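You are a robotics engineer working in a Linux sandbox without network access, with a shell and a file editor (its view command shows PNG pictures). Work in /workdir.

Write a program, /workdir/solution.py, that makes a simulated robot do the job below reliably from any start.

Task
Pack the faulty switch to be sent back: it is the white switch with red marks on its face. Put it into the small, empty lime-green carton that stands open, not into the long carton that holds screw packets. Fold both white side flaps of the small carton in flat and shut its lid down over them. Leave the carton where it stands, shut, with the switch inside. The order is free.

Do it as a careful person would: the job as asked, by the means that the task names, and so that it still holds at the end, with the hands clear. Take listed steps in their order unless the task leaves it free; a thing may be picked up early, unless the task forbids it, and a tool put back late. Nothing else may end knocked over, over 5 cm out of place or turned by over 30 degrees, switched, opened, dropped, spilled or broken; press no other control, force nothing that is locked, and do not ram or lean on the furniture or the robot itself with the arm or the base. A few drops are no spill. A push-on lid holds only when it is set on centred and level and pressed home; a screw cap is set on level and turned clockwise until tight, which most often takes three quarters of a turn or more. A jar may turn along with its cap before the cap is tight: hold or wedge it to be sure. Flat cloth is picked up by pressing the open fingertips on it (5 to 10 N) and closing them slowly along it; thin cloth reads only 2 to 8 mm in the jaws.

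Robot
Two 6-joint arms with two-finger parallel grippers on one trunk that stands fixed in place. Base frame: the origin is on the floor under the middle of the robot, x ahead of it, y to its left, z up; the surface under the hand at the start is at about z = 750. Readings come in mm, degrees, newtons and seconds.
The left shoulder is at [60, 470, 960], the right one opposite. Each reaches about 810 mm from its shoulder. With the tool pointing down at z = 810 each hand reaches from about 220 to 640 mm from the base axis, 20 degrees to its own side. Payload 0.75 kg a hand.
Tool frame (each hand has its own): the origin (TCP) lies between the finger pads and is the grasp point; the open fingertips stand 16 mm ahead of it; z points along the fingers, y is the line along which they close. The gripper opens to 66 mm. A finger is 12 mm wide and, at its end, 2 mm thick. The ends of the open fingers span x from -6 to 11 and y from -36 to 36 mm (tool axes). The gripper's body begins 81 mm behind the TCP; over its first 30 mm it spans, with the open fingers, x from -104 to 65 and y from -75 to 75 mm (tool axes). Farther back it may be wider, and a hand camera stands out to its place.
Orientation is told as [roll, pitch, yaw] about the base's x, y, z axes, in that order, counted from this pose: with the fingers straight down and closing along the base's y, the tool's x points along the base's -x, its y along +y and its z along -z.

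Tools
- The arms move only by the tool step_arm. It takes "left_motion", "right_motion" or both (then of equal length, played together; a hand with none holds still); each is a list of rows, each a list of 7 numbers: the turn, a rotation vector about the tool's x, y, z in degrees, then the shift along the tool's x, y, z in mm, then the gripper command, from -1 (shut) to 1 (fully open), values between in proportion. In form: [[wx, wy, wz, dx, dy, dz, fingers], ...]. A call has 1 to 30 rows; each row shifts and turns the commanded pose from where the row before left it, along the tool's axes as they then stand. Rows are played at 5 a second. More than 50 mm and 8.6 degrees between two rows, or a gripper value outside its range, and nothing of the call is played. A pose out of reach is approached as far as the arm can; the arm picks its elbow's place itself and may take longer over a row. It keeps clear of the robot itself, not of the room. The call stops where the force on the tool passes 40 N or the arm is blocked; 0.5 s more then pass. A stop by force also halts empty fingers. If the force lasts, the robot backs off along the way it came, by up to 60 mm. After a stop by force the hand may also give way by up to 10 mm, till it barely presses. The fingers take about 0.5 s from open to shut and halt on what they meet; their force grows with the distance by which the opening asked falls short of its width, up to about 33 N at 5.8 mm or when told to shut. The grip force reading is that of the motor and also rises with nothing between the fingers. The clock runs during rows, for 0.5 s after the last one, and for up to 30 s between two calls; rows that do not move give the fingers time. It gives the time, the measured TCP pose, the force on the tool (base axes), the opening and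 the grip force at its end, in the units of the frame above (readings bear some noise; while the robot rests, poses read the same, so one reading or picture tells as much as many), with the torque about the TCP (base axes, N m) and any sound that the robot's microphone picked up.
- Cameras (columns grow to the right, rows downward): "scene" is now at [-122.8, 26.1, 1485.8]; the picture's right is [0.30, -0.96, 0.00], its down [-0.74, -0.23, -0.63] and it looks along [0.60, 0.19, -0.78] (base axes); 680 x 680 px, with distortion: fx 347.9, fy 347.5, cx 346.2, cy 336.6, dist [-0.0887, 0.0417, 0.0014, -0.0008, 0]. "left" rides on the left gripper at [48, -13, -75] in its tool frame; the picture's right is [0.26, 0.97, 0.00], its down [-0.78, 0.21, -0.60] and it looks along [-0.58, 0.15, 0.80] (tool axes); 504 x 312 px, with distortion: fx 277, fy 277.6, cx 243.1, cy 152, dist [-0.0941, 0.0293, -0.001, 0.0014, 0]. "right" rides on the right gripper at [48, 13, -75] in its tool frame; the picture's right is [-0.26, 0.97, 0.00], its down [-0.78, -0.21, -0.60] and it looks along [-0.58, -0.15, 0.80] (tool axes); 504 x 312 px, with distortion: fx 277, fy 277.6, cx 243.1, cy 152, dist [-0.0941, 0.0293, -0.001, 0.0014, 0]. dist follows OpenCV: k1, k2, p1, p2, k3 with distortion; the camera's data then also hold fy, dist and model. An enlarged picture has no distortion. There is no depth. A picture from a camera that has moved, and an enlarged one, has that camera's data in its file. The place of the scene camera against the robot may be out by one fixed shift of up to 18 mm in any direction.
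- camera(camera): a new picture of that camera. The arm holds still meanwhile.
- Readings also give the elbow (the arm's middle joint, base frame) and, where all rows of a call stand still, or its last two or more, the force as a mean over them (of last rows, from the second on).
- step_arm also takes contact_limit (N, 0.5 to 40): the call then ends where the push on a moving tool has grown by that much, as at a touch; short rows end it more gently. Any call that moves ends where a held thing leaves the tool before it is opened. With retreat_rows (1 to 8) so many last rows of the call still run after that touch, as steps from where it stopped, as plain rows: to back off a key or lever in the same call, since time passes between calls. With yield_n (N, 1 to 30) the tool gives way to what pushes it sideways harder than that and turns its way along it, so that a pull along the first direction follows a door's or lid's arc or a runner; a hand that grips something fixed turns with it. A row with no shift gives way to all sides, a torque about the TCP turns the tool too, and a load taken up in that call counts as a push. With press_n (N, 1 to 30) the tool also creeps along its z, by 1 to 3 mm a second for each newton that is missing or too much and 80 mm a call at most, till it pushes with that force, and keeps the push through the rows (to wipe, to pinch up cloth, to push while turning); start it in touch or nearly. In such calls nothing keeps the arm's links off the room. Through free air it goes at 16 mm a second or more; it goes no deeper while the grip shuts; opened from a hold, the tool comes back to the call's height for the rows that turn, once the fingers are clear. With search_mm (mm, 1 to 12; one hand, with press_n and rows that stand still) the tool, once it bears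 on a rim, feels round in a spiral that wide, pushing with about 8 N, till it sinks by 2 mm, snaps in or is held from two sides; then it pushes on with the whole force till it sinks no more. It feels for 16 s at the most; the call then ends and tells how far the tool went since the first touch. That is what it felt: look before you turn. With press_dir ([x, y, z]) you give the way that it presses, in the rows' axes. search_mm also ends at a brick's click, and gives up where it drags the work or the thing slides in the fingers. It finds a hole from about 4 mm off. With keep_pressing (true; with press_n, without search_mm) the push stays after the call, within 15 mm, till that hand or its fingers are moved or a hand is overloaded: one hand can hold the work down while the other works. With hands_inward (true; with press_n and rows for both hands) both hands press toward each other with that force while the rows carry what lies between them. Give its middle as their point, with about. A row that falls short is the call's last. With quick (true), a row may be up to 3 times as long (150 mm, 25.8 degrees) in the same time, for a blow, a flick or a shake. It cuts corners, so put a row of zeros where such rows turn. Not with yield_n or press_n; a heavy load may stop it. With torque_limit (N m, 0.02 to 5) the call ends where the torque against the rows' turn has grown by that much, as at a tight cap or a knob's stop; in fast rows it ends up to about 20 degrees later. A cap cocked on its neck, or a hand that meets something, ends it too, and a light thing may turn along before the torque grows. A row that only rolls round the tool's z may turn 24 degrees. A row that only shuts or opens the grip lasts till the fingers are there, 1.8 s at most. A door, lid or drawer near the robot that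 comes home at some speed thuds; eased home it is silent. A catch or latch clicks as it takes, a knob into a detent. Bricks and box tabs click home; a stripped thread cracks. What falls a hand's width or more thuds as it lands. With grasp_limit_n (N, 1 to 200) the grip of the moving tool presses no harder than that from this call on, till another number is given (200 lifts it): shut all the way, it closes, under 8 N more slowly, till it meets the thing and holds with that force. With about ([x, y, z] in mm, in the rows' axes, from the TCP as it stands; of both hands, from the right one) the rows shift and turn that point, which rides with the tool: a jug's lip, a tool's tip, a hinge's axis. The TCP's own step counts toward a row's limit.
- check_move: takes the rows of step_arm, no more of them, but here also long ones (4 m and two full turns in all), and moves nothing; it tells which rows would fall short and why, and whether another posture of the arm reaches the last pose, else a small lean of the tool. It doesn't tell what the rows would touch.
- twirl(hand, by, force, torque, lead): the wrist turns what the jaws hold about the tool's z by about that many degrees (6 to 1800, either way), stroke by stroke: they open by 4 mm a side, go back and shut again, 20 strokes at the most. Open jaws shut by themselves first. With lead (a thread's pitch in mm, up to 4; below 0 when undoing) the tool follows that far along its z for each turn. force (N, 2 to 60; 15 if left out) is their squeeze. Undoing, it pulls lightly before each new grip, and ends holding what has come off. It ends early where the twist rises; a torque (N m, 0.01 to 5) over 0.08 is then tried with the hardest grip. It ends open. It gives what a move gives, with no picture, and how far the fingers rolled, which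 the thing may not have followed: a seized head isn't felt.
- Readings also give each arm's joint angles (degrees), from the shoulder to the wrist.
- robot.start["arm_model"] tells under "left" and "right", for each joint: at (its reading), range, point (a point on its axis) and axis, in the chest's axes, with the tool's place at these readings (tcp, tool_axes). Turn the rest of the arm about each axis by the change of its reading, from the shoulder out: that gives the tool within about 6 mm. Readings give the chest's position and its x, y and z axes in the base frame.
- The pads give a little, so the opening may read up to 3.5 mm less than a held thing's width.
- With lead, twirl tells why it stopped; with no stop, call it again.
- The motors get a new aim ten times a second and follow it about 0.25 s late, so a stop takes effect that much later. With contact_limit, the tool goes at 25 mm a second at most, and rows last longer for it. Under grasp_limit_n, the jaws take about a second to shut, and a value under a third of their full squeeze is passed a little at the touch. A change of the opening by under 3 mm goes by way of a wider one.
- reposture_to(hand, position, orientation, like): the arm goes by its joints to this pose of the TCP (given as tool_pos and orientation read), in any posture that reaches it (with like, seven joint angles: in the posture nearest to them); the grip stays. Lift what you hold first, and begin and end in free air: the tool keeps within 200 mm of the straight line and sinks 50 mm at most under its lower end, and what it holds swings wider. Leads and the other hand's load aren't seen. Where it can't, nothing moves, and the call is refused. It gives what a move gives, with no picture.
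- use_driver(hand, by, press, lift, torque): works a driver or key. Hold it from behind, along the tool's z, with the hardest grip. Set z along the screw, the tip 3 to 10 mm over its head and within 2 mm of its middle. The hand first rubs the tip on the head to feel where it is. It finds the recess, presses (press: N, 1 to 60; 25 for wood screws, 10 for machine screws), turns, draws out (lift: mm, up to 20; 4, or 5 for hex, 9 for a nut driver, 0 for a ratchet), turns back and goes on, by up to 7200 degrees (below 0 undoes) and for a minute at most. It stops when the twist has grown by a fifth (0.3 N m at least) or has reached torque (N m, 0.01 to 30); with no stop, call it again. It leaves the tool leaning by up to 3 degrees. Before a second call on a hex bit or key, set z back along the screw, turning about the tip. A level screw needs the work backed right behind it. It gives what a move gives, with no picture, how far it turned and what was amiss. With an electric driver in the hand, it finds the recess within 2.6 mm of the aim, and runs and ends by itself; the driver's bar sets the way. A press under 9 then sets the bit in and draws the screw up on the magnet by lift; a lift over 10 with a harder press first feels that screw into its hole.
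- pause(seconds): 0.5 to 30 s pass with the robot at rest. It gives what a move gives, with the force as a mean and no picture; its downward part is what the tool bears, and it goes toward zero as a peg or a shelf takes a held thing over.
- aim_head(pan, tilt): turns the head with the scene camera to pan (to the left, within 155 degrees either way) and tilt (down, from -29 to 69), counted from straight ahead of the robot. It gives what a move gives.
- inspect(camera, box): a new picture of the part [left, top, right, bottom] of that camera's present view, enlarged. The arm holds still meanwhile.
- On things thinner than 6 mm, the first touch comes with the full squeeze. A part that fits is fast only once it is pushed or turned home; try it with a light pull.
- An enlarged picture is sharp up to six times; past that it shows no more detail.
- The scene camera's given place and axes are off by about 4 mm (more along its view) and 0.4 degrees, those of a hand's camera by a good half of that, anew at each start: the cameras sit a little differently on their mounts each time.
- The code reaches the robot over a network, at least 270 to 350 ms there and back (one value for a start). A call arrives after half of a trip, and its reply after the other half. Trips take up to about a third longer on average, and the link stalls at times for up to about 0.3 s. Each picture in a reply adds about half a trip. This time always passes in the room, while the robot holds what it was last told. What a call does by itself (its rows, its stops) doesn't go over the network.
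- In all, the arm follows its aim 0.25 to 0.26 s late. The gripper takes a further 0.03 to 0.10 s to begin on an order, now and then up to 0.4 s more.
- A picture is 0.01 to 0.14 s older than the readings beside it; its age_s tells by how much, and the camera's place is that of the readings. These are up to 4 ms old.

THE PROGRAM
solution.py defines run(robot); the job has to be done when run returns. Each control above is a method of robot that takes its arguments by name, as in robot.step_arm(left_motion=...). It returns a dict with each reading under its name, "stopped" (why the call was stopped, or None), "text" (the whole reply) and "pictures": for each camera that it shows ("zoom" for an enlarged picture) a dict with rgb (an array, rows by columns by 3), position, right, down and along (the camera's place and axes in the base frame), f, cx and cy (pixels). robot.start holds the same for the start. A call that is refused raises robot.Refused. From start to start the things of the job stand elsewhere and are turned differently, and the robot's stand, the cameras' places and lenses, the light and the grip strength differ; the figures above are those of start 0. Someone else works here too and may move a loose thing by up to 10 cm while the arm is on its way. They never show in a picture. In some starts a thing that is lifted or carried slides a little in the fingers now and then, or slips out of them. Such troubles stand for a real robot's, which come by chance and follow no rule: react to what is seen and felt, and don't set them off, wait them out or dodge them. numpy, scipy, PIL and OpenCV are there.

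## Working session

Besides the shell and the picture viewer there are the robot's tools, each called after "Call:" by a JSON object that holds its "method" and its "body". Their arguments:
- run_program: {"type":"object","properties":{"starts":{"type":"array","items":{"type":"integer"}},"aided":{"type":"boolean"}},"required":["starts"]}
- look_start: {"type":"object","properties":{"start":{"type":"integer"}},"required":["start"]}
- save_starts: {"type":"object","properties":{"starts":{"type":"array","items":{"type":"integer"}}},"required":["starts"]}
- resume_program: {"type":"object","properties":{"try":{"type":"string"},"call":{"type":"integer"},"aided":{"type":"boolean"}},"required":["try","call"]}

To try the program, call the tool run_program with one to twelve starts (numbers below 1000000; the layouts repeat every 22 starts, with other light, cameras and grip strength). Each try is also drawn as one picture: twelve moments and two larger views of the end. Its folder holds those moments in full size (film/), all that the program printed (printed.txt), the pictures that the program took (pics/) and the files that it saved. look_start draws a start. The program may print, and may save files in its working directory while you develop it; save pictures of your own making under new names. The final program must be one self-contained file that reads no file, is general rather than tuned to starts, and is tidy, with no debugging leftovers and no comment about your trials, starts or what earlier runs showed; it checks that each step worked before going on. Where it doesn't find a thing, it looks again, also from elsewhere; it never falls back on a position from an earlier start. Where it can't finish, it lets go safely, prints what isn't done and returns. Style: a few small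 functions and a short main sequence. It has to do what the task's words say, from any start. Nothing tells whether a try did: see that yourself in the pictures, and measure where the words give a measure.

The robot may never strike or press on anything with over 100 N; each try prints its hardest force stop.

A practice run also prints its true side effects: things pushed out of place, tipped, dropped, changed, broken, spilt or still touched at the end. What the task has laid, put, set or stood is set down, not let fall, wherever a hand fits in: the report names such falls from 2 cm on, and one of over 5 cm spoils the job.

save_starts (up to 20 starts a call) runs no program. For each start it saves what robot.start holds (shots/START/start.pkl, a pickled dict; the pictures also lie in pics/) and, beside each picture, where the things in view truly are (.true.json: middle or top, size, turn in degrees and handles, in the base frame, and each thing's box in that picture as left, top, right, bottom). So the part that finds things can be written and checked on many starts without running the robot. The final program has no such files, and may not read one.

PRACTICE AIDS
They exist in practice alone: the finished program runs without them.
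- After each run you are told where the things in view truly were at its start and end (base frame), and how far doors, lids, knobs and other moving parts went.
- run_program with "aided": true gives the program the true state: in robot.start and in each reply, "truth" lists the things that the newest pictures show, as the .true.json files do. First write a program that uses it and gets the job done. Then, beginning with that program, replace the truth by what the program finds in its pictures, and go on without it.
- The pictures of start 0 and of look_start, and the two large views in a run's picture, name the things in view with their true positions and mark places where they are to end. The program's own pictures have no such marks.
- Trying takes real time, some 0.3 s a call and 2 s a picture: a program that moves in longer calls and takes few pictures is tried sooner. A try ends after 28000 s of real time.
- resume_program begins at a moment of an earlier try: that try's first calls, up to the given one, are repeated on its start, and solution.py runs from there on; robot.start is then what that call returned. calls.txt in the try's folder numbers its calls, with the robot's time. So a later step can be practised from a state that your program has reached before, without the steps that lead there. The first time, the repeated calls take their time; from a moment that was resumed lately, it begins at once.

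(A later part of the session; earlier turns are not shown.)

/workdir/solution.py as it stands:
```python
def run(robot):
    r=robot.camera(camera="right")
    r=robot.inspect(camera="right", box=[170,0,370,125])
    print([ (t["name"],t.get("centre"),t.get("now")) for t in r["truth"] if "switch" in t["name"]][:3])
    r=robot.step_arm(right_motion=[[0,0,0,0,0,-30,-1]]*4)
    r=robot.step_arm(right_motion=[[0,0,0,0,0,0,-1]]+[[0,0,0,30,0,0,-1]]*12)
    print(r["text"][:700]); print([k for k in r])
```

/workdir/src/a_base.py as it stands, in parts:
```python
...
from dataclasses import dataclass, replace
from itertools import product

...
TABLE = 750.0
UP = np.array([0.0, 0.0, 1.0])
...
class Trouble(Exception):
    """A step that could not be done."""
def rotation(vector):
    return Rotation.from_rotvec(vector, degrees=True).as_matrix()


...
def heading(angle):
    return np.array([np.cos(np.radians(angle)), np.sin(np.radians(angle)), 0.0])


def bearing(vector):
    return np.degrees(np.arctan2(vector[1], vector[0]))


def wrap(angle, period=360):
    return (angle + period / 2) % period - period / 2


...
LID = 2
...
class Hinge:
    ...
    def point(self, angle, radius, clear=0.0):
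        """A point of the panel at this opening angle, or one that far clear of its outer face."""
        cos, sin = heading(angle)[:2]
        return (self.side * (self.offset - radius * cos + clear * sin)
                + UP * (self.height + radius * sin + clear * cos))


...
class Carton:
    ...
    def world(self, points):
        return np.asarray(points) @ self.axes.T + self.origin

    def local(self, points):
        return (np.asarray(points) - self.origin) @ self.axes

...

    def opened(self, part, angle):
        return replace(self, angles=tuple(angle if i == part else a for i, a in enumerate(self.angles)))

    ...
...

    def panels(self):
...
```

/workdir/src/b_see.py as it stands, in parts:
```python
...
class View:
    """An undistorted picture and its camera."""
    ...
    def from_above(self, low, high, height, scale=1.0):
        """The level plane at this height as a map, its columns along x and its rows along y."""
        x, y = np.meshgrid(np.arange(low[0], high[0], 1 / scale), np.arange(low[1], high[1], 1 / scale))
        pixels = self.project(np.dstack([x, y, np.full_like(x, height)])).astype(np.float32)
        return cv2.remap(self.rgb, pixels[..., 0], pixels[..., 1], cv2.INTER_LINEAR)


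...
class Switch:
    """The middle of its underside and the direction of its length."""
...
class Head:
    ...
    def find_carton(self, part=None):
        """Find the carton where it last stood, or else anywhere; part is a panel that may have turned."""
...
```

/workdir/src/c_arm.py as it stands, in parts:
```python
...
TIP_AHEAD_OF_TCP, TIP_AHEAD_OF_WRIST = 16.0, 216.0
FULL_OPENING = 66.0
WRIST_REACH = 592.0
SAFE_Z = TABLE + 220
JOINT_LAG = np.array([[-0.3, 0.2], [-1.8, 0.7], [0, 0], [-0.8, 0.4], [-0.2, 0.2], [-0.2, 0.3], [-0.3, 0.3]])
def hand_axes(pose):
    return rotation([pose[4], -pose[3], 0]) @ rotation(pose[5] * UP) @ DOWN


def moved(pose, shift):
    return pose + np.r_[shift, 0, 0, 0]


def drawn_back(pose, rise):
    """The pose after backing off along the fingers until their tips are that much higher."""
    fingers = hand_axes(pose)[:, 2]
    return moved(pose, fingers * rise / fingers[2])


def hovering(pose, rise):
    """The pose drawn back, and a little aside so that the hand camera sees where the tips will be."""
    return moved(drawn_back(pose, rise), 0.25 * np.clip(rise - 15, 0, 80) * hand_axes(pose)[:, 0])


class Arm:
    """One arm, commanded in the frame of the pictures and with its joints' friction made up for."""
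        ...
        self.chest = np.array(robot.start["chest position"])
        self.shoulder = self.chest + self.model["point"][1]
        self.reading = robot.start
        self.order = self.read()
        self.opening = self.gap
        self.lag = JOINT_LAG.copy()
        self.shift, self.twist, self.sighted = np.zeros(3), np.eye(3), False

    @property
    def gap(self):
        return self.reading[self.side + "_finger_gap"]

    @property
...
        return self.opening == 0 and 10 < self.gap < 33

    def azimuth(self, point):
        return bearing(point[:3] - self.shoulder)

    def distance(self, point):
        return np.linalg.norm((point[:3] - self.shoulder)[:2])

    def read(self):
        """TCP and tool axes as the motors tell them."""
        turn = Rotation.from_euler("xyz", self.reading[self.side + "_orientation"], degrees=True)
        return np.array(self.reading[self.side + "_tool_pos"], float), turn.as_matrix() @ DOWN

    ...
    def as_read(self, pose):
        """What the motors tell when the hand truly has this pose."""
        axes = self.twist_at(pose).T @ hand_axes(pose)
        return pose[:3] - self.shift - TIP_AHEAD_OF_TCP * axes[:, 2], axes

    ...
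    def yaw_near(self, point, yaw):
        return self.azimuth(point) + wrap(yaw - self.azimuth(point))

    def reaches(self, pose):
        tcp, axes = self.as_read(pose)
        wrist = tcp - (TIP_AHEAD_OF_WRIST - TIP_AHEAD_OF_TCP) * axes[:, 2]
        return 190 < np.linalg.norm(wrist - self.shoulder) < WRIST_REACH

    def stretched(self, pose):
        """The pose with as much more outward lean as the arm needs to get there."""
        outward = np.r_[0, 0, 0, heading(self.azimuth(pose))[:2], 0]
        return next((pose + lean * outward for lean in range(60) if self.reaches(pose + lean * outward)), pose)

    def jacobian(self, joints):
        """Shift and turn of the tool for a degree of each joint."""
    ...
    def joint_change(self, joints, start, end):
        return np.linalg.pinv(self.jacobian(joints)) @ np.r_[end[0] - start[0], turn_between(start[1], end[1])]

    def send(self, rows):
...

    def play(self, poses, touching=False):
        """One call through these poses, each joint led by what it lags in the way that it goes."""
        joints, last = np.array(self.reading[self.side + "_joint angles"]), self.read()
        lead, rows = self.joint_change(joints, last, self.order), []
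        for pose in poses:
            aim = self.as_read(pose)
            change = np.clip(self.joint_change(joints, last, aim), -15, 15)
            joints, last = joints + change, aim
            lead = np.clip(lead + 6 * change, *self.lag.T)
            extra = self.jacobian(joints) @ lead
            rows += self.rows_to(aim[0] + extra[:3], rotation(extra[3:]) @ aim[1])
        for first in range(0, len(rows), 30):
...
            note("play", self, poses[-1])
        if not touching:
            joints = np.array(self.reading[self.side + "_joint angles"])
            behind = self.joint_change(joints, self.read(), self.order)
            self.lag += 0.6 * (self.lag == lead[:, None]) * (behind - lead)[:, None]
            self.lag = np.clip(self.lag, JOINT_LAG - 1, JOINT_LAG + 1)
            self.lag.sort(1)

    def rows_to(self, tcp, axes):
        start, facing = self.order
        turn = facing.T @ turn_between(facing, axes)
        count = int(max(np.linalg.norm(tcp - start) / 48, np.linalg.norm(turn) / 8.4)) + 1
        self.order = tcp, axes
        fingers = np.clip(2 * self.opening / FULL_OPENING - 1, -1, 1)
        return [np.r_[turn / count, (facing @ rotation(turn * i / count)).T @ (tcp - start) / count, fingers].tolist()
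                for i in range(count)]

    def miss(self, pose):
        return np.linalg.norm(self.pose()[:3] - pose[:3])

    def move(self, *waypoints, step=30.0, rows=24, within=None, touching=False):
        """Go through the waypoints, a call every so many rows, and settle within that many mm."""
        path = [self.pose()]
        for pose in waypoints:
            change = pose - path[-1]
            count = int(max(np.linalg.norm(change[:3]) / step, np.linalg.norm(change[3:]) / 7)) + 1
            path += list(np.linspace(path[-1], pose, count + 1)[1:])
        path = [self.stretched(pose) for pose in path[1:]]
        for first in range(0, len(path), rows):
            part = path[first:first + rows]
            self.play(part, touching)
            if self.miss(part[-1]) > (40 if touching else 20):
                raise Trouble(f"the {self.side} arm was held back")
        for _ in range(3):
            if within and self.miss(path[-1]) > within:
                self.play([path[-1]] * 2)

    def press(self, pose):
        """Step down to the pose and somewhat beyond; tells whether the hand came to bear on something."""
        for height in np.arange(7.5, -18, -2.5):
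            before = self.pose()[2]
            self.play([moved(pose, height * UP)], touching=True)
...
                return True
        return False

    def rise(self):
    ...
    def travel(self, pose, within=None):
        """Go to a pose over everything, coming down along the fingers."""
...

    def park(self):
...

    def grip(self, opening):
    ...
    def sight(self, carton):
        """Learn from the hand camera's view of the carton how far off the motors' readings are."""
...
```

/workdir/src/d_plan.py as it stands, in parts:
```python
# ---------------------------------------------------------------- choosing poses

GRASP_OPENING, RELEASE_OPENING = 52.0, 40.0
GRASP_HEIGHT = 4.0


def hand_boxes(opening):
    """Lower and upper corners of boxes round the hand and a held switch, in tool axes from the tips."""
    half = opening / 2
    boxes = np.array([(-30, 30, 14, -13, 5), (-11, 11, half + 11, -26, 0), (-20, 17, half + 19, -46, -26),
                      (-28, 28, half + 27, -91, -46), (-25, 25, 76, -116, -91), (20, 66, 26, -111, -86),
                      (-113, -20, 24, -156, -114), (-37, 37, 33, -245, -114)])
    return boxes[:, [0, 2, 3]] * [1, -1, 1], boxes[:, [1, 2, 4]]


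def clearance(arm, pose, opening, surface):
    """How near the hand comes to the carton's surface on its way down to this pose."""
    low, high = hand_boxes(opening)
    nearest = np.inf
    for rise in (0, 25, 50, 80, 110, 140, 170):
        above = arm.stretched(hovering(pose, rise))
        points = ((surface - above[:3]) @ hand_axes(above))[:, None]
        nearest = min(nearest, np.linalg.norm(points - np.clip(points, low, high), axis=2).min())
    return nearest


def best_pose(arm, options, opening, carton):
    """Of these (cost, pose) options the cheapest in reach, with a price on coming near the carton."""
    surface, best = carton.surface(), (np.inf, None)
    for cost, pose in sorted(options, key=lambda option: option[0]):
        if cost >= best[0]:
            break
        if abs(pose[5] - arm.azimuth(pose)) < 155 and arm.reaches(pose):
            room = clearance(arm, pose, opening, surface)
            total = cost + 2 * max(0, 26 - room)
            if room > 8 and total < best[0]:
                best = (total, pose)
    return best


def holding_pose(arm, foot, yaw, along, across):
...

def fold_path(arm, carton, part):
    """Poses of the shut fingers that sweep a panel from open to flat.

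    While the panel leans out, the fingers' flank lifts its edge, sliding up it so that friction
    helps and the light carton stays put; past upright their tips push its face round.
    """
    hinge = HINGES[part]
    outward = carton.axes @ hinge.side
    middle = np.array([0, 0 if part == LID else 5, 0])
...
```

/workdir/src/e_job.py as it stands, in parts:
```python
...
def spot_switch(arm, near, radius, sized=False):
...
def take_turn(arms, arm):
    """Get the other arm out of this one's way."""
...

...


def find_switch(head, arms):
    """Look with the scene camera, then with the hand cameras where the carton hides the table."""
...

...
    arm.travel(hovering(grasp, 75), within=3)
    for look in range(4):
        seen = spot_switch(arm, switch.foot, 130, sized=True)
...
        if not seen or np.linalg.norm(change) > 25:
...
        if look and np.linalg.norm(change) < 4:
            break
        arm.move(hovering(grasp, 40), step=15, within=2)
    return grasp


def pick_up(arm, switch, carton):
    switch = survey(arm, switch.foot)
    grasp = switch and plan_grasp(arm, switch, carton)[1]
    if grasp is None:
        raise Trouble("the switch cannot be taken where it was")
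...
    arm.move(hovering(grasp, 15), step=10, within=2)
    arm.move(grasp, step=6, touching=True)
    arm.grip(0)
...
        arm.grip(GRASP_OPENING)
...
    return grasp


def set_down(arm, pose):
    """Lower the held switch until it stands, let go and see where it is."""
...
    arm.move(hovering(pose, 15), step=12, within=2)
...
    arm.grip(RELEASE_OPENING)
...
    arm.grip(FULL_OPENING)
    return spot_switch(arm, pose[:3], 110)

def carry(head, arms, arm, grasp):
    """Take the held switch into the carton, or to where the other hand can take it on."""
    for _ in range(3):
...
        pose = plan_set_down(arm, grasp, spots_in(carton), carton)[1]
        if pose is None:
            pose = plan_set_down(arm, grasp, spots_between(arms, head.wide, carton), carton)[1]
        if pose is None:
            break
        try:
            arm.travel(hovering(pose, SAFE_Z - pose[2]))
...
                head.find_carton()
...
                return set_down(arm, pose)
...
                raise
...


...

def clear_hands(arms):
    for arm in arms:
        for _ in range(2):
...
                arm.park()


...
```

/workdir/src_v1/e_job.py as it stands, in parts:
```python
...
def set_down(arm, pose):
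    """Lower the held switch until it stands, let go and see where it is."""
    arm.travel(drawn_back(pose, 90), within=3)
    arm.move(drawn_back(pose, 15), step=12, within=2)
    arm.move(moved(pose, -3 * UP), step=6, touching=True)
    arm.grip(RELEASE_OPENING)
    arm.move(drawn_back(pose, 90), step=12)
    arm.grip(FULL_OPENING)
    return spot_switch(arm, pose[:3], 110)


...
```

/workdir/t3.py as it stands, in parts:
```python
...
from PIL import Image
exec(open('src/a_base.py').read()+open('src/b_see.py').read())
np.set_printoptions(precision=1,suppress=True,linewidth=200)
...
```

```bash
cd /workdir && python3 - <<'E'
d=open('src/d_plan.py').read()
fold=d[d.index("def fold_path"):]
open('src/d_plan.py','w').write('''# ---------------------------------------------------------------- choosing poses

GRASP_OPENING, RELEASE_OPENING = 46.0, 38.0
RELAY_COST = 50.0


@dataclass(frozen=True)
class Route:
    """The poses in which an arm takes the switch and lets it go."""
    cost: float = np.inf
    arm: Arm = None
    grasp: np.ndarray = None
    release: np.ndarray = None


@cache
def swept_boxes(opening):
    """Corners of boxes round the way that hand and switch come down, in tool axes from the tips."""
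    half = opening / 2
    parts = [(-30, 30, 14, 5), (-11, 11, half + 11, 0), (-20, 17, half + 19, -26), (-28, 28, half + 27, -46),
             (-25, 25, 76, -91), (20, 66, 26, -86), (-113, -20, 24, -114), (-37, 37, 33, -114)]
    boxes = np.array([[(rear + aside, -width, -500), (front + aside, width, end - back)]
                      for rear, front, width, end in parts for aside, back in ((0, 0), (20, 50))])
    return boxes[:, 0], boxes[:, 1]


def clearance(arm, pose, opening, surface):
    """How near hand and forearm come to the carton's surface on their way down to this pose."""
    points = ((surface - pose[:3]) @ hand_axes(pose))[:, None]
    hand = np.linalg.norm(points - np.clip(points, *swept_boxes(opening)), axis=2).min()
    forearm = np.linalg.norm(surface[:, None] - arm.forearm(pose), axis=2).min() - FOREARM_RADIUS
    return min(hand, forearm)


def workable(arm, options, opening, carton):
    """Those (cost, pose) options that are in reach and keep off the carton, the close ones at a price."""
    surface, kept = carton.surface(), []
    for cost, pose in options:
        roll = abs(pose[5] - arm.azimuth(pose))
        if roll < 155 and arm.reaches(pose) and (room := clearance(arm, pose, opening, surface)) > 8:
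            kept.append((cost + 0.04 * roll + 2 * max(0, 26 - room), pose))
    return kept


def grasps(arm, switch, carton):
    """Ways to put the fingers either side of the switch, leaning along and across its length."""
    options = []
    for flip, along, across in product((0, 180), range(-35, 36, 5), range(-12, 13, 4)):
        yaw = arm.yaw_near(switch.foot, switch.yaw + flip)
        lean = along * heading(yaw) + across * heading(yaw + 90)
        pose = np.r_[switch.foot + (SWITCH_HEIGHT - 3) * UP, lean[:2], yaw]
        options.append((0.6 * abs(along) + 2 * abs(across), drawn_back(pose, 7 - SWITCH_HEIGHT)))
    return workable(arm, options, GRASP_OPENING, carton)


def releases(arm, places, carton):
    """Ways to bring the fingertips down on these (cost, foot, yaw) places."""
    options = []
    for cost, foot, yaw in places:
        leans = [size * heading(arm.azimuth(foot) + way) for size in (10, 20, 30) for way in range(0, 360, 45)]
        options += [(cost + 0.2 * np.linalg.norm(lean), np.r_[foot + 3 * UP, lean[:2], arm.yaw_near(foot, yaw + flip)])
                    for lean in leans + [np.zeros(3)] for flip in (0, 180)]
    return workable(arm, options, RELEASE_OPENING, carton)


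def lean_in_hand(pose):
    return pose[3:5] @ heading(pose[5])[:2], pose[3:5] @ heading(pose[5] + 90)[:2]


def cheapest(arm, taking, leaving):
    """The best pair of grasp and release; the switch should come down nearly level."""
    best = Route()
    if leaving:
        along, across = np.array([lean_in_hand(pose) for _, pose in leaving]).T
        costs = np.array([cost for cost, _ in leaving]) + np.where(abs(across) < 21, 0.6 * abs(across), np.inf)
        for cost, grasp in taking:
            pitch = abs(along - lean_in_hand(grasp)[0])
            totals = cost + costs + np.where(pitch < 25, 0.8 * pitch, np.inf)
            i = totals.argmin()
            if totals[i] < best.cost:
                best = Route(totals[i], arm, grasp, moved(leaving[i][1], (0.4 * pitch[i] + 0.2 * abs(across[i])) * UP))
    return best


def places_in(carton):
    return [(0.05 * abs(x), carton.world([x, y, 2]), bearing(carton.axes[:, 0]) + yaw)
            for x, y, yaw in product(range(-50, 51, 25), (-20, 0, 15), range(0, 180, 18))]


def bare_spots(arms, view, carton):
    """Bare spots of the table that both arms reach, no nearer to its edge than the carton is."""
    spots, surface = [], carton.surface()
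    nearest_x = carton.panels()[0, :, 0].min() + 35
    for x, y in product(np.arange(nearest_x, 460, 25), range(-175, 176, 25)):
        foot = np.array([x, y, TABLE])
        patch = view.from_above(foot - 45, foot + 45, TABLE, 0.25).reshape(-1, 3)
        far = max(arm.distance(foot) for arm in arms)
        room = np.linalg.norm((surface - foot)[:, :2], axis=1).min()
        if far < 650 and room > 60 and np.ptp(patch, axis=0).max() < 60:
            spots.append((max(0, far - 560) + max(0, 130 - room), foot))
    return [foot for _, foot in sorted(spots, key=lambda spot: spot[0])[:8]]


def choose_route(arms, switch, carton, view):
    """The best way into the carton: with one hand, or else by a spot where the other takes over."""
    taking = {arm: grasps(arm, switch, carton) for arm in arms}
    leaving = {arm: releases(arm, places_in(carton), carton) for arm in arms}
    routes = [cheapest(arm, taking[arm], leaving[arm]) for arm in arms]
    for first, second in (arms, arms[::-1]):
        if min(route.cost for route in routes) > RELAY_COST and taking[first] and leaving[second]:
            places = []
            for foot, yaw in product(bare_spots(arms, view, carton), range(0, 180, 30)):
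                onward = cheapest(second, grasps(second, Switch(foot, yaw), carton), leaving[second])
                places += [(RELAY_COST + onward.cost, foot, yaw)] if onward.arm else []
            routes.append(cheapest(first, taking[first], releases(first, places, carton)))
    note("routes", *[(round(r.cost, 1), r.arm.side, r.grasp.round(), r.release.round()) for r in routes if r.arm])
    route = min(routes, key=lambda route: route.cost)
    if not route.arm:
        raise Trouble("neither hand can bring the switch to the carton")
    return route


'''+fold)
a=open('src/a_base.py').read()
a=a.replace("from itertools import product","from functools import cache\nfrom itertools import product")
open('src/a_base.py','w').write(a)

c=open('src/c_arm.py').read()
c=c.replace("WRIST_REACH = 592.0\n","WRIST_REACH, LINK_LENGTH, FOREARM_RADIUS = 592.0, 303.0, 38.0\n")
c=c.replace('''    def reaches(self, pose):
        tcp, axes = self.as_read(pose)
        wrist = tcp - (TIP_AHEAD_OF_WRIST - TIP_AHEAD_OF_TCP) * axes[:, 2]
        return 190 < np.linalg.norm(wrist - self.shoulder) < WRIST_REACH
''','''    def wrist(self, pose):
        tcp, axes = self.as_read(pose)
        return tcp - (TIP_AHEAD_OF_WRIST - TIP_AHEAD_OF_TCP) * axes[:, 2]

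    def reaches(self, pose):
        return 190 < np.linalg.norm(self.wrist(pose) - self.shoulder) < WRIST_REACH

    def forearm(self, pose):
        """Points along the forearm, whose elbow stands up, for a pose in reach."""
        span = self.wrist(pose) - self.shoulder
        upward = UP - span * span[2] / (span @ span)
        elbow = span / 2 + upward * np.sqrt((LINK_LENGTH ** 2 - span @ span / 4) / (upward @ upward))
        return self.shoulder + self.shift + np.linspace(span, elbow, 8)
''')
i=c.index("    def play(self"); j=c.index("    def rows_to(")
c=c[:i]+'''    def led(self, joints, aim, lead):
        """The aim with each joint that much farther on."""
        extra = self.jacobian(joints) @ lead
        return aim[0] + extra[:3], rotation(extra[3:]) @ aim[1]

    def play(self, poses, touching=False):
        """Go through these poses, each joint led by what it lags in the way that it goes."""
        joints, last = self.joints, self.read()
        lead, rows = self.joint_change(joints, last, self.order), []
        for pose in poses:
            aim = self.as_read(self.stretched(pose))
            change = np.clip(self.joint_change(joints, last, aim), -15, 15)
            joints, last = joints + change, aim
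            lead = np.clip(lead + 6 * change, *self.lag.T)
            rows += self.rows_to(*self.led(joints, aim, lead))
        for first in range(0, len(rows), 30):
            self.send(rows[first:first + 30])
            note("play", self, poses[-1])
        held_back = self.miss(poses[-1]) > (40 if touching else 20)
        if held_back or "out of reach" in self.reading["text"]:
            note("short", self.reading["text"][-400:])
            self.order = self.led(self.joints, self.read(), lead)
        elif not touching:
            behind = self.joint_change(self.joints, self.read(), self.order)
            self.lag += 0.6 * (self.lag == lead[:, None]) * (behind - lead)[:, None]
            self.lag = np.sort(np.clip(self.lag, JOINT_LAG - 1, JOINT_LAG + 1))
        if held_back:
            raise Trouble(f"the {self.side} arm was held back")

'''+c[j:]
c=c.replace('''    @property
    def holds(self):''','''    @property
    def joints(self):
        return np.array(self.reading[self.side + "_joint angles"])

    @property
    def holds(self):''')
i=c.index("        path = [self.stretched(pose) for pose in path[1:]]"); j=c.index("        for _ in range(3):\n            if within")
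c=c[:i]+'''        for first in range(1, len(path), rows):
            self.play(path[first:first + rows], touching)
'''+c[j:]
c=c.replace('''            if self.pose()[2] > max(pose[2] + height + 4.5, before - 1):
                return True
''','''            if self.pose()[2] > max(pose[2] + height + 4.5, before - 1):
                self.play([self.pose()], touching=True)
                return True
''')
open('src/c_arm.py','w').write(c)

e=open('src/e_job.py').read()
i=e.index("def line_up"); j=e.index("def clear_hands")
e=e[:i]+'''def line_up(arm, switch, grasp):
    """Hover closer and closer over the switch; gives the grasp as the hand camera corrects it."""
    arm.travel(moved(hovering(grasp, SAFE_Z - grasp[2]), 45 * hand_axes(grasp)[:, 0] * [1, 1, 0]))
    for look, height in enumerate((75, 40, 40, 40)):
        seen = spot_switch(arm, switch.foot, 130, sized=look > 0)
        change = seen and np.r_[seen.foot - switch.foot, 0, 0, wrap(seen.yaw - switch.yaw, 180)]
        if not seen or np.linalg.norm(change) > 30:
            raise Trouble("the switch is no longer where it was")
        switch, grasp = seen, grasp + change
        if look > 1 and np.linalg.norm(change) < 4:
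            break
        arm.move(*[hovering(grasp, SAFE_Z - grasp[2])] * (look == 0), hovering(grasp, height), step=20, within=3)
    return grasp


def pick_up(arm, switch, grasp):
    """Grip the switch as low as the table allows; gives the grasp as it was made."""
    arm.opening = GRASP_OPENING
    grasp = line_up(arm, switch, grasp)
    arm.move(hovering(grasp, 15), step=10, within=3)
    arm.move(grasp, step=6, touching=True)
    arm.press(moved(grasp, -8 * UP))
    arm.grip(0)
    if not arm.holds:
        arm.grip(GRASP_OPENING)
        raise Trouble("the fingers missed the switch")
    return grasp


def set_down(arm, pose):
    """Lower the held switch until it stands, let go and see where it is."""
    arm.travel(hovering(pose, 90), within=3)
    arm.move(hovering(pose, 15), step=12, within=5)
    if not arm.press(pose):
        raise Trouble("the switch met nothing to stand on")
    arm.grip(RELEASE_OPENING)
    arm.move(hovering(pose, 15), hovering(pose, 95), step=12)
    arm.grip(FULL_OPENING)
    return spot_switch(arm, pose[:3], 110)


def carry(head, arm, grasp, release):
    """Take the held switch to its place, minding whether the carton still stands as it did."""
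    for _ in range(3):
        carton = head.carton
        try:
            arm.travel(hovering(release, SAFE_Z - release[2]))
            with suppress(Trouble):
                head.find_carton()
            if head.carton.apart(carton) < 10:
                return set_down(arm, release)
        except Trouble:
            if not arm.holds:
                raise
        release = cheapest(arm, [(0, grasp)], releases(arm, places_in(head.carton), head.carton)).release
        if release is None:
            break
    set_down(arm, grasp)
    raise Trouble("the switch could not be carried to the carton")


def pack_switch(head, arms):
    carton = head.find_carton()
    for arm in arms:
        if not arm.sighted:
            arm.sight(carton)
            arm.park()
    switch = None
    for _ in range(4):
        switch = switch or find_switch(head, arms)
        if head.carton.contains(switch.foot):
            return
        route = choose_route(arms, switch, head.carton, head.wide)
        arm = take_turn(arms, route.arm)
        switch = carry(head, arm, pick_up(arm, switch, route.grasp), route.release)
        arm.park()
        head.find_carton()
    raise Trouble("the switch is still not in the carton")


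def fold(head, arms, part):
    """Sweep a flap or the lid flat with the fingertips, and see that it stays so."""
    carton, hinge = head.find_carton(part), HINGES[part]
    arm = nearest(arms, *carton.world([hinge.point(angle, hinge.length) for angle in (140, 0)]))
    arm.sight(carton)
    *path, flat = fold_path(arm, carton, part)
    arm.opening = 0
    arm.travel(drawn_back(path[0], 50), within=3)
    arm.move(path[0], step=12)
    arm.move(*path[1:], step=8, rows=5)
    arm.move(moved(flat, 10 * UP), step=6, touching=True)
    if not arm.press(flat):
        raise Trouble(f"the fingers missed {hinge.name}")
    head.carton = carton.opened(part, 0)
    arm.park()
    if head.find_carton(part).angles[part] > (3.5 if part == LID else 12):
        raise Trouble(f"{hinge.name} does not lie flat")


'''+e[j:]
e=e.replace('''def nearest(arms, point):
    return take_turn(arms, min(arms, key=lambda arm: arm.distance(point)))''','''def nearest(arms, *points):
    return take_turn(arms, min(arms, key=lambda arm: max(arm.distance(point) for point in points)))''')
open('src/e_job.py','w').write(e)
E
./build.sh
cat > t6.py <<'E'
import pickle,json,time,sys
exec(''.join(open(f'src/{n}.py').read() for n in ('a_base','b_see','c_arm','d_plan')))
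np.set_printoptions(precision=0,suppress=True,linewidth=200)
def note(k,*a):
    for r in a: print('    ',*r)
class R: pass
for s in map(int,sys.argv[1:]):
    d=pickle.load(open(f'shots/{s}/start.pkl','rb')); g={x['name']:x for x in json.load(open(f'shots/{s}/pics/000_scene.true.json'))['things']}
    for cam in ('right','left'): g.update({x['name']:x for x in json.load(open(f'shots/{s}/pics/000_{cam}.true.json'))['things']})
    r=R(); r.start=d; arms=[Arm(r,k) for k in('right','left')]
    c=g['small lime carton']; sw=g['red-crossed returned switch']
    carton=Carton(np.r_[c['centre'][:2],750],rotation(c['yaw']*UP)); t=time.time()
    print(s,carton.origin[:2],c['yaw'],sw['centre'][:2],sw['yaw'])
    try: choose_route(arms,Switch(np.r_[sw['centre'][:2],750],sw['yaw']),carton,View(d['pictures']['scene']))
    except Trouble as e: print(e)
    print('     t',round(time.time()-t))
E
(python3 t6.py 0 1 2 3 4 5 6 7 8 9 10 > /tmp/a.txt &  python3 t6.py 11 12 13 14 15 16 17 18 19 20 21 > /tmp/b.txt; wait); cat /tmp/a.txt /tmp/b.txt | tr -s ' ' | sed 's/\. / /g; s/\.\]/]/g' | awk '/^ t /{printf " t%s\n",$2;next} {printf "%s |", $0}'
```

```text
0 [394 218] 76.0 [292.0, -86.0] 73.0 | 28.2 left [292 -87 754 -1 -5 73] [394 218 757 -10 -1 -14] | t10
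1 [375 59] -76.0 [438.0, -184.0] -64.0 | 27.9 right [ 437 -182 754 -4 9 -64] [375 59 755 10 2 194] | t9
2 [ 360 -111] -75.0 [254.0, -483.0] -30.0 | 26.2 right [ 252 -482 754 -9 5 -30] [ 360 -111 755 10 1 195] | t8
3 [363 37] 15.0 [371.0, -246.0] -106.0 | 25.5 right [ 371 -248 754 -3 -10 74] [363 37 755 -2 10 -75] | t9
4 [389 -19] -35.0 [357.0, -210.0] 174.0 | 33.6 right [ 357 -210 754 0 0 -6] [389 -19 755 0 0 -89] | t8
5 [320 -58] 107.0 [306.0, -291.0] 66.0 | 32.8 right [ 307 -289 754 4 9 -114] [320 -58 755 -10 -2 17] | t11
6 [284 105] -101.0 [420.0, -26.0] 83.0 | 105.2 right [418 -22 754 -9 21 83] [289 130 756 7 19 79] | 180.0 right [418 -22 754 -9 21 83] [ 239 -150 753 -17 10 150] | t15
7 [331 -34] 32.0 [401.0, -210.0] -37.0 | 28.4 right [ 400 -209 754 -8 6 -37] [331 -34 756 -2 10 -58] | t11
8 [368 114] 115.0 [399.0, -169.0] -154.0 | 149.1 right [ 399 -169 754 0 0 26] [ 305 -125 756 -2 10 0] | t9
9 [411 244] -165.0 [383.0, 56.0] 83.0 | 105.8 left [386 63 754 16 33 -97] [415 230 761 4 -20 105] | t7
10 [360 81] -3.0 [436.0, -199.0] -95.0 | 30.4 right [ 436 -200 754 -0 -5 85] [360 81 757 5 9 -93] | t8
11 [ 308 -158] -88.0 [359.0, -444.0] -168.0 | 24.4 right [ 357 -444 754 -10 -2 12] [ 308 -158 755 10 1 182] | t7
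12 [370 -39] 12.0 [372.0, -448.0] 172.0 | 24.5 right [ 370 -448 754 -10 1 -8] [370 -39 755 -2 10 -78] | t8
13 [ 437 -191] 67.0 [455.0, -357.0] 29.0 |neither hand can bring the switch to the carton | t7
14 [355 253] -39.0 [447.0, -154.0] -169.0 | 75.5 right [ 447 -154 754 0 0 11] [273 0 753 0 0 90] | t18
15 [322 18] 64.0 [387.0, -189.0] -110.0 | 23.5 right [ 386 -191 754 -3 -9 70] [322 18 755 -9 5 -26] | t10
16 [300 152] -86.0 [349.0, -99.0] -120.0 | 91.7 right [350 -97 754 5 9 60] [266 -75 755 5 9 30] | t13
17 [308 -44] -83.0 [333.0, -470.0] 74.0 | 27.3 right [ 333 -472 754 -3 -10 74] [308 -44 755 10 3 187] | t12
18 [338 123] 133.0 [273.0, -228.0] 103.0 | 122.5 right [ 272 -225 754 -3 15 103] [ 259 -100 756 19 6 0] | t14
19 [ 358 -120] 33.0 [481.0, -346.0] -141.0 | 25.4 right [ 480 -347 754 -8 -6 39] [ 358 -120 756 -8 6 -57] | t8
20 [340 50] 112.0 [377.0, -164.0] 77.0 | 54.0 right [ 378 -160 754 4 19 77] [359 57 759 10 3 22] | t9
21 [307 -93] 70.0 [297.0, -282.0] -72.0 | 55.0 right [ 295 -277 754 -9 29 -72] [307 -93 764 -8 5 -20] | t14
```

```bash
cd /workdir && python3 - <<'E'
d=open('src/d_plan.py').read()
d=d.replace('''    parts = [(-30, 30, 14, 5), (-11, 11, half + 11, 0), (-20, 17, half + 19, -26), (-28, 28, half + 27, -46),
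             (-25, 25, 76, -91), (20, 66, 26, -86), (-113, -20, 24, -114), (-37, 37, 33, -114)]
    boxes = np.array([[(rear + aside, -width, -500), (front + aside, width, end - back)]
                      for rear, front, width, end in parts for aside, back in ((0, 0), (20, 50))])
''','''    parts = [(-11, 11, half + 11, 0), (-20, 17, half + 19, -26), (-28, 28, half + 27, -46),
             (-25, 25, 76, -91), (20, 66, 26, -86), (-113, -20, 24, -114), (-37, 37, 33, -114)]
    parts += [(rear + 20, front + 20, width, end - 55) for rear, front, width, end in parts] + [(-30, 30, 14, 5)]
    boxes = np.array([[(rear, -width, -500), (front, width, end)] for rear, front, width, end in parts])
''')
open('src/d_plan.py','w').write(d)
e=open('src/e_job.py').read()
e=e.replace('''    arm.travel(hovering(pose, 90), within=3)
    arm.move(hovering(pose, 15), step=12, within=5)''','''    arm.travel(drawn_back(pose, 90), within=3)
    arm.move(drawn_back(pose, 15), step=12, within=5)''').replace("arm.travel(hovering(release, SAFE_Z - release[2]))","arm.travel(drawn_back(release, SAFE_Z - release[2]))")
open('src/e_job.py','w').write(e)
E
cat > t7.py <<'E'
exec(open('t6.py').read().split("    try:")[0]+'''
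    S=carton.surface(); arm=arms[0]; switch=Switch(np.r_[sw['centre'][:2],750],sw['yaw'])
    def why(pose,op):
        P=((S-pose[:3])@hand_axes(pose))[:,None]; D=np.linalg.norm(P-np.clip(P,*swept_boxes(op)),axis=2)
        i,j=np.unravel_index(D.argmin(),D.shape)
        return round(D.min()),j,carton.local(S[i]),round(np.linalg.norm(S[:,None]-arm.forearm(pose),axis=2).min()-38)
    W=workable
    workable=lambda a,o,op,c:sorted([(-clearance(a,p,op,S),k,p) for k,p in o if a.reaches(p) and abs(p[5]-a.azimuth(p))<155],key=lambda x:(x[0],x[1]))
    for o in grasps(arm,switch,carton)[:3]: print('  g',o[2],why(o[2],46))
    for o in releases(arm,places_in(carton),carton)[:3]: print('  r',o[2],np.array(lean_in_hand(o[2])),why(o[2],38))
    workable=W
''')
E
python3 t7.py 13 8 16 18 6 9; python3 - <<'E'
import cv2,json
im=cv2.imread('/workdir/shots/13/pics/000_scene.png'); t=json.load(open('/workdir/shots/13/pics/000_scene.true.json'))['things']
b=[x for x in t if x['name']=='small lime carton'][0]['box']; cx,cy=int(b[0]+b[2])//2+20,int(b[1]+b[3])//2
cv2.imwrite('/tmp/m.png',cv2.resize(im[cy-70:cy+70,cx-100:cx+100],None,fx=4,fy=4,interpolation=cv2.INTER_CUBIC))
E
```

```text
13 [ 437. -191.] 67.0 [455.0, -357.0] 29.0
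  g [ 452. -356.  754.  -15.    6.   29.] (3, np.int64(2), array([-100.,  -62.,   64.]), 107)
  g [ 453. -356.  754.  -10.    8.   29.] (3, np.int64(2), array([-100.,  -62.,   64.]), 102)
  g [ 452. -356.  754.  -19.    3.   29.] (3, np.int64(2), array([-100.,  -62.,   51.]), 113)
  r [ 437. -191.  755.   -6.    8.  -23.] [-9.  5.] (22, np.int64(14), array([-13., -62.,  64.]), 115)
  r [ 447. -168.  755.   -6.    8.  -23.] [-9.  5.] (22, np.int64(14), array([ 13., -62.,  64.]), 113)
  r [ 427. -214.  755.   -8.   -6.  -23.] [-5. -8.] (22, np.int64(4), array([13., 71., 74.]), 106)
8 [368. 114.] 115.0 [399.0, -169.0] -154.0
  g [ 404. -164.  754.   26.   26.   26.] (94, np.int64(3), array([-144.,   58.,  117.]), 183)
  g [ 405. -164.  754.   28.   23.   26.] (89, np.int64(3), array([-144.,   58.,  117.]), 171)
  g [ 403. -164.  754.   22.   24.   26.] (89, np.int64(3), array([-144.,   58.,  117.]), 180)
  r [397. 100. 755.  10.  17.  79.] [19. -7.] (1, np.int64(4), array([-79.,  62.,  64.]), 23)
  r [368. 114. 755.   9.  18. 115.] [ 12. -16.] (0, np.int64(2), array([13., 62., 64.]), 18)
  r [368. 114. 755.   9.  18. -65.] [-12.  16.] (0, np.int64(2), array([13., 62., 64.]), 18)
16 [300. 152.] -86.0 [349.0, -99.0] -120.0
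  g [350. -92. 754.   7.  36.  60.] (96, np.int64(5), array([144.,  50., 117.]), 197)
  g [351. -92. 754.  11.  34.  60.] (92, np.int64(5), array([144.,  41., 117.]), 191)
  g [352. -93. 754.  14.  32.  60.] (87, np.int64(5), array([144.,  41., 117.]), 185)
  r [313. 178. 755.  11.  28. 184.] [-13. -27.] (6, np.int64(3), array([100., -25.,  64.]), 58)
  r [298. 177. 755.  10.  28. 184.] [-12. -27.] (6, np.int64(3), array([100., -37.,  64.]), 63)
  r [313. 178. 755.  11.  28. 166.] [ -4. -30.] (5, np.int64(3), array([100., -11.,  63.]), 58)
18 [338. 123.] 133.0 [273.0, -228.0] 103.0
  g [ 274. -221.  754.    4.   37.  -77.] (175, np.int64(4), array([-100.,  144.,  161.]), 266)
  g [ 273. -221.  754.   -0.   36.  -77.] (173, np.int64(4), array([-100.,  144.,  161.]), 263)
  g [ 272. -221.  754.   -4.   35.  -77.] (171, np.int64(4), array([-100.,  144.,  161.]), 259)
  r [338. 123. 755.   8.  18. 133.] [  7. -19.] (0, np.int64(2), array([13., 62., 51.]), 12)
  r [338. 123. 755.   8.  18. -47.] [-7. 19.] (0, np.int64(2), array([13., 62., 51.]), 12)
  r [338. 123. 755.   8.  18. 151.] [  1. -20.] (0, np.int64(2), array([ 2., 62., 39.]), 12)
6 [284. 105.] -101.0 [420.0, -26.0] 83.0
  g [418. -19. 754.  -8.  36. -97.] (23, np.int64(11), array([100., 144., 161.]), 94)
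  g [418. -20. 754.  -8.  31. -97.] (17, np.int64(9), array([100., 120., 132.]), 83)
  g [418. -19. 754.  -8.  36.  83.] (16, np.int64(5), array([ 75., 144., 161.]), 94)
  r [284. 105. 755.   9.   4. 169.] [-8. -6.] (23, np.int64(14), array([ 12., -62.,  64.]), 88)
  r [284. 105. 755.   9.   4. -11.] [8. 6.] (16, np.int64(4), array([ 36., -62.,  64.]), 88)
  r [284. 105. 755.   4.   9. 169.] [ -2. -10.] (15, np.int64(4), array([38., 71., 74.]), 90)
9 [411. 244.] -165.0 [383.0, 56.0] 83.0
  g [381.  63. 754.  -8.  36.  83.] (3, np.int64(5), array([ 63., 144., 161.]), 116)
  g [382.  63. 754.  -4.  36.  83.] (1, np.int64(5), array([ 63., 144., 161.]), 112)
  g [383.  58. 754.   1.  10.  83.] (0, np.int64(5), array([ 75., 120., 132.]), 47)
```

View /tmp/m.png

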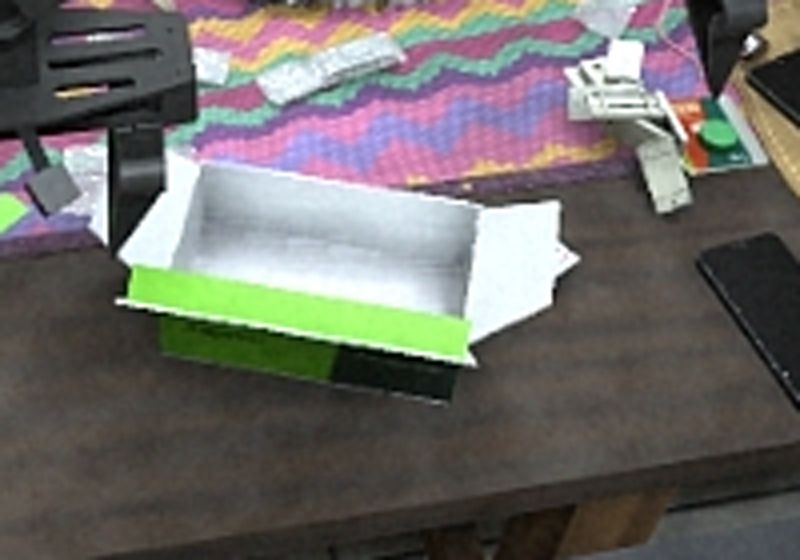

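```bash
cd /workdir && ls && cat build.sh && wc -l src/*.py && cat src/a_base.py
```

```text
__pycache__
an1.py
an2.py
an3.py
an4.py
build.sh
exp
fitdev.py
lg.sh
mont.py
pics
runs
shots
solution.py
src
src_v1
start0
t1.py
t2.py
t3.py
t4.py
t5.py
t6.py
t7.py
tab.py
#!/bin/bash
cd /workdir; cat src/[a-e]_*.py src/z_debug.py $@ > solution.py; python3 -m py_compile solution.py
  125 src/a_base.py
  300 src/b_see.py
  250 src/c_arm.py
  152 src/d_plan.py
  171 src/e_job.py
   41 src/z_debug.py
 1039 total
"""Put the red-marked switch into the small lime carton, fold its flaps in and shut its lid.

Lengths are in mm and angles in degrees. The carton's own frame stands on the table under its
middle, with x along its length and y towards the hinge of the lid. A hand pose is
[x, y, z, lean_x, lean_y, yaw]: the fingertips' place, how far they point away from straight
down, and the hand's turn about the vertical.
"""
from contextlib import suppress
from dataclasses import dataclass, replace
from functools import cache
from itertools import product

import cv2
import numpy as np
from scipy.ndimage import map_coordinates
from scipy.optimize import least_squares
from scipy.spatial.transform import Rotation

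TABLE = 750.0
UP = np.array([0.0, 0.0, 1.0])
WORK_X, WORK_Y = (170, 600), (-620, 620)


class Trouble(Exception):
    """A step that could not be done."""


def rotation(vector):
    return Rotation.from_rotvec(vector, degrees=True).as_matrix()


def turn_between(axes, other):
    """Rotation vector, in base axes, that takes axes to other."""
    return Rotation.from_matrix(other @ axes.T).as_rotvec(degrees=True)


def heading(angle):
    return np.array([np.cos(np.radians(angle)), np.sin(np.radians(angle)), 0.0])


def bearing(vector):
    return np.degrees(np.arctan2(vector[1], vector[0]))


def wrap(angle, period=360):
    return (angle + period / 2) % period - period / 2


# ---------------------------------------------------------------- the carton's shape

OTHER, WHITE, GREEN = range(3)
OUTER_COLOURS = [WHITE] + [GREEN, OTHER, GREEN] * 2 + [WHITE, WHITE, GREEN, GREEN]
FLAP_PANELS = (7, 8)
LID = 2


@dataclass(frozen=True)
class Hinge:
    """A folding panel: the side it stands on, its crease's place and its length."""
    name: str
    side: np.ndarray
    offset: float
    height: float
    length: float

    def point(self, angle, radius, clear=0.0):
        """A point of the panel at this opening angle, or one that far clear of its outer face."""
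        cos, sin = heading(angle)[:2]
        return (self.side * (self.offset - radius * cos + clear * sin)
                + UP * (self.height + radius * sin + clear * cos))


HINGES = [Hinge("the first side flap", heading(180), 99.6, 63.5, 69.7),
          Hinge("the second side flap", heading(0), 99.6, 63.5, 69.7),
          Hinge("the lid", heading(90), 62.0, 65.3, 126.5)]


@dataclass(frozen=True)
class Carton:
    origin: np.ndarray
    axes: np.ndarray
    angles: tuple = (130.0, 130.0, 130.0)

    def world(self, points):
        return np.asarray(points) @ self.axes.T + self.origin

    def local(self, points):
        return (np.asarray(points) - self.origin) @ self.axes

    def contains(self, point):
        return (abs(self.local(point)[:2]) < (97, 60)).all()

    def opened(self, part, angle):
        return replace(self, angles=tuple(angle if i == part else a for i, a in enumerate(self.angles)))

    def turned(self, angle):
        return replace(self, axes=rotation(angle * UP) @ self.axes)

    def apart(self, other):
        """How far the walls of the two stand from each other at most."""
        return np.linalg.norm((self.panels() - other.panels())[0], axis=1).max()

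    def panels(self):
        """Corners of floor, wall prints, flaps, lid and tuck lip, anticlockwise as seen from outside."""
        x, y = heading(0), heading(90)
        foot, rim = (np.array([(side * along, side * -62, height) for side in (1, -1) for along in (-100, split, 100)])
                     for split, height in ((18, 0), (25, 64.3)))
        quads = [foot[[5, 3, 2, 0]] + UP] + [[foot[i], foot[i - 5], rim[i - 5], rim[i]] for i in range(6)]
        for flap, angle in zip(HINGES[:LID], self.angles):
            root, edge = flap.point(angle, 0), flap.point(angle, flap.length)
            quads.append([root - 59 * y, root + 61 * y, edge + 58 * y, edge - 26.7 * y])
        for half, near, far in ((100.3, (0, 1.2), (126, 1.2)), (94.5, (123, 0), (123, -21.4))):
            a, b = (HINGES[LID].point(self.angles[LID], *p) for p in (near, far))
            quads.append([a + half * x, a - half * x, b - half * x, b + half * x])
        return self.world(quads)

    def surface(self):
        """Points spread over everything but the floor."""
        points = []
        for a, b, c, d in self.panels()[1:]:
            counts = [int(np.linalg.norm(side) / 13) + 2 for side in (b - a, d - a)]
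            points += list(np.linspace(np.linspace(a, b, counts[0]), np.linspace(d, c, counts[0]), counts[1]))
        return np.vstack(points)
```

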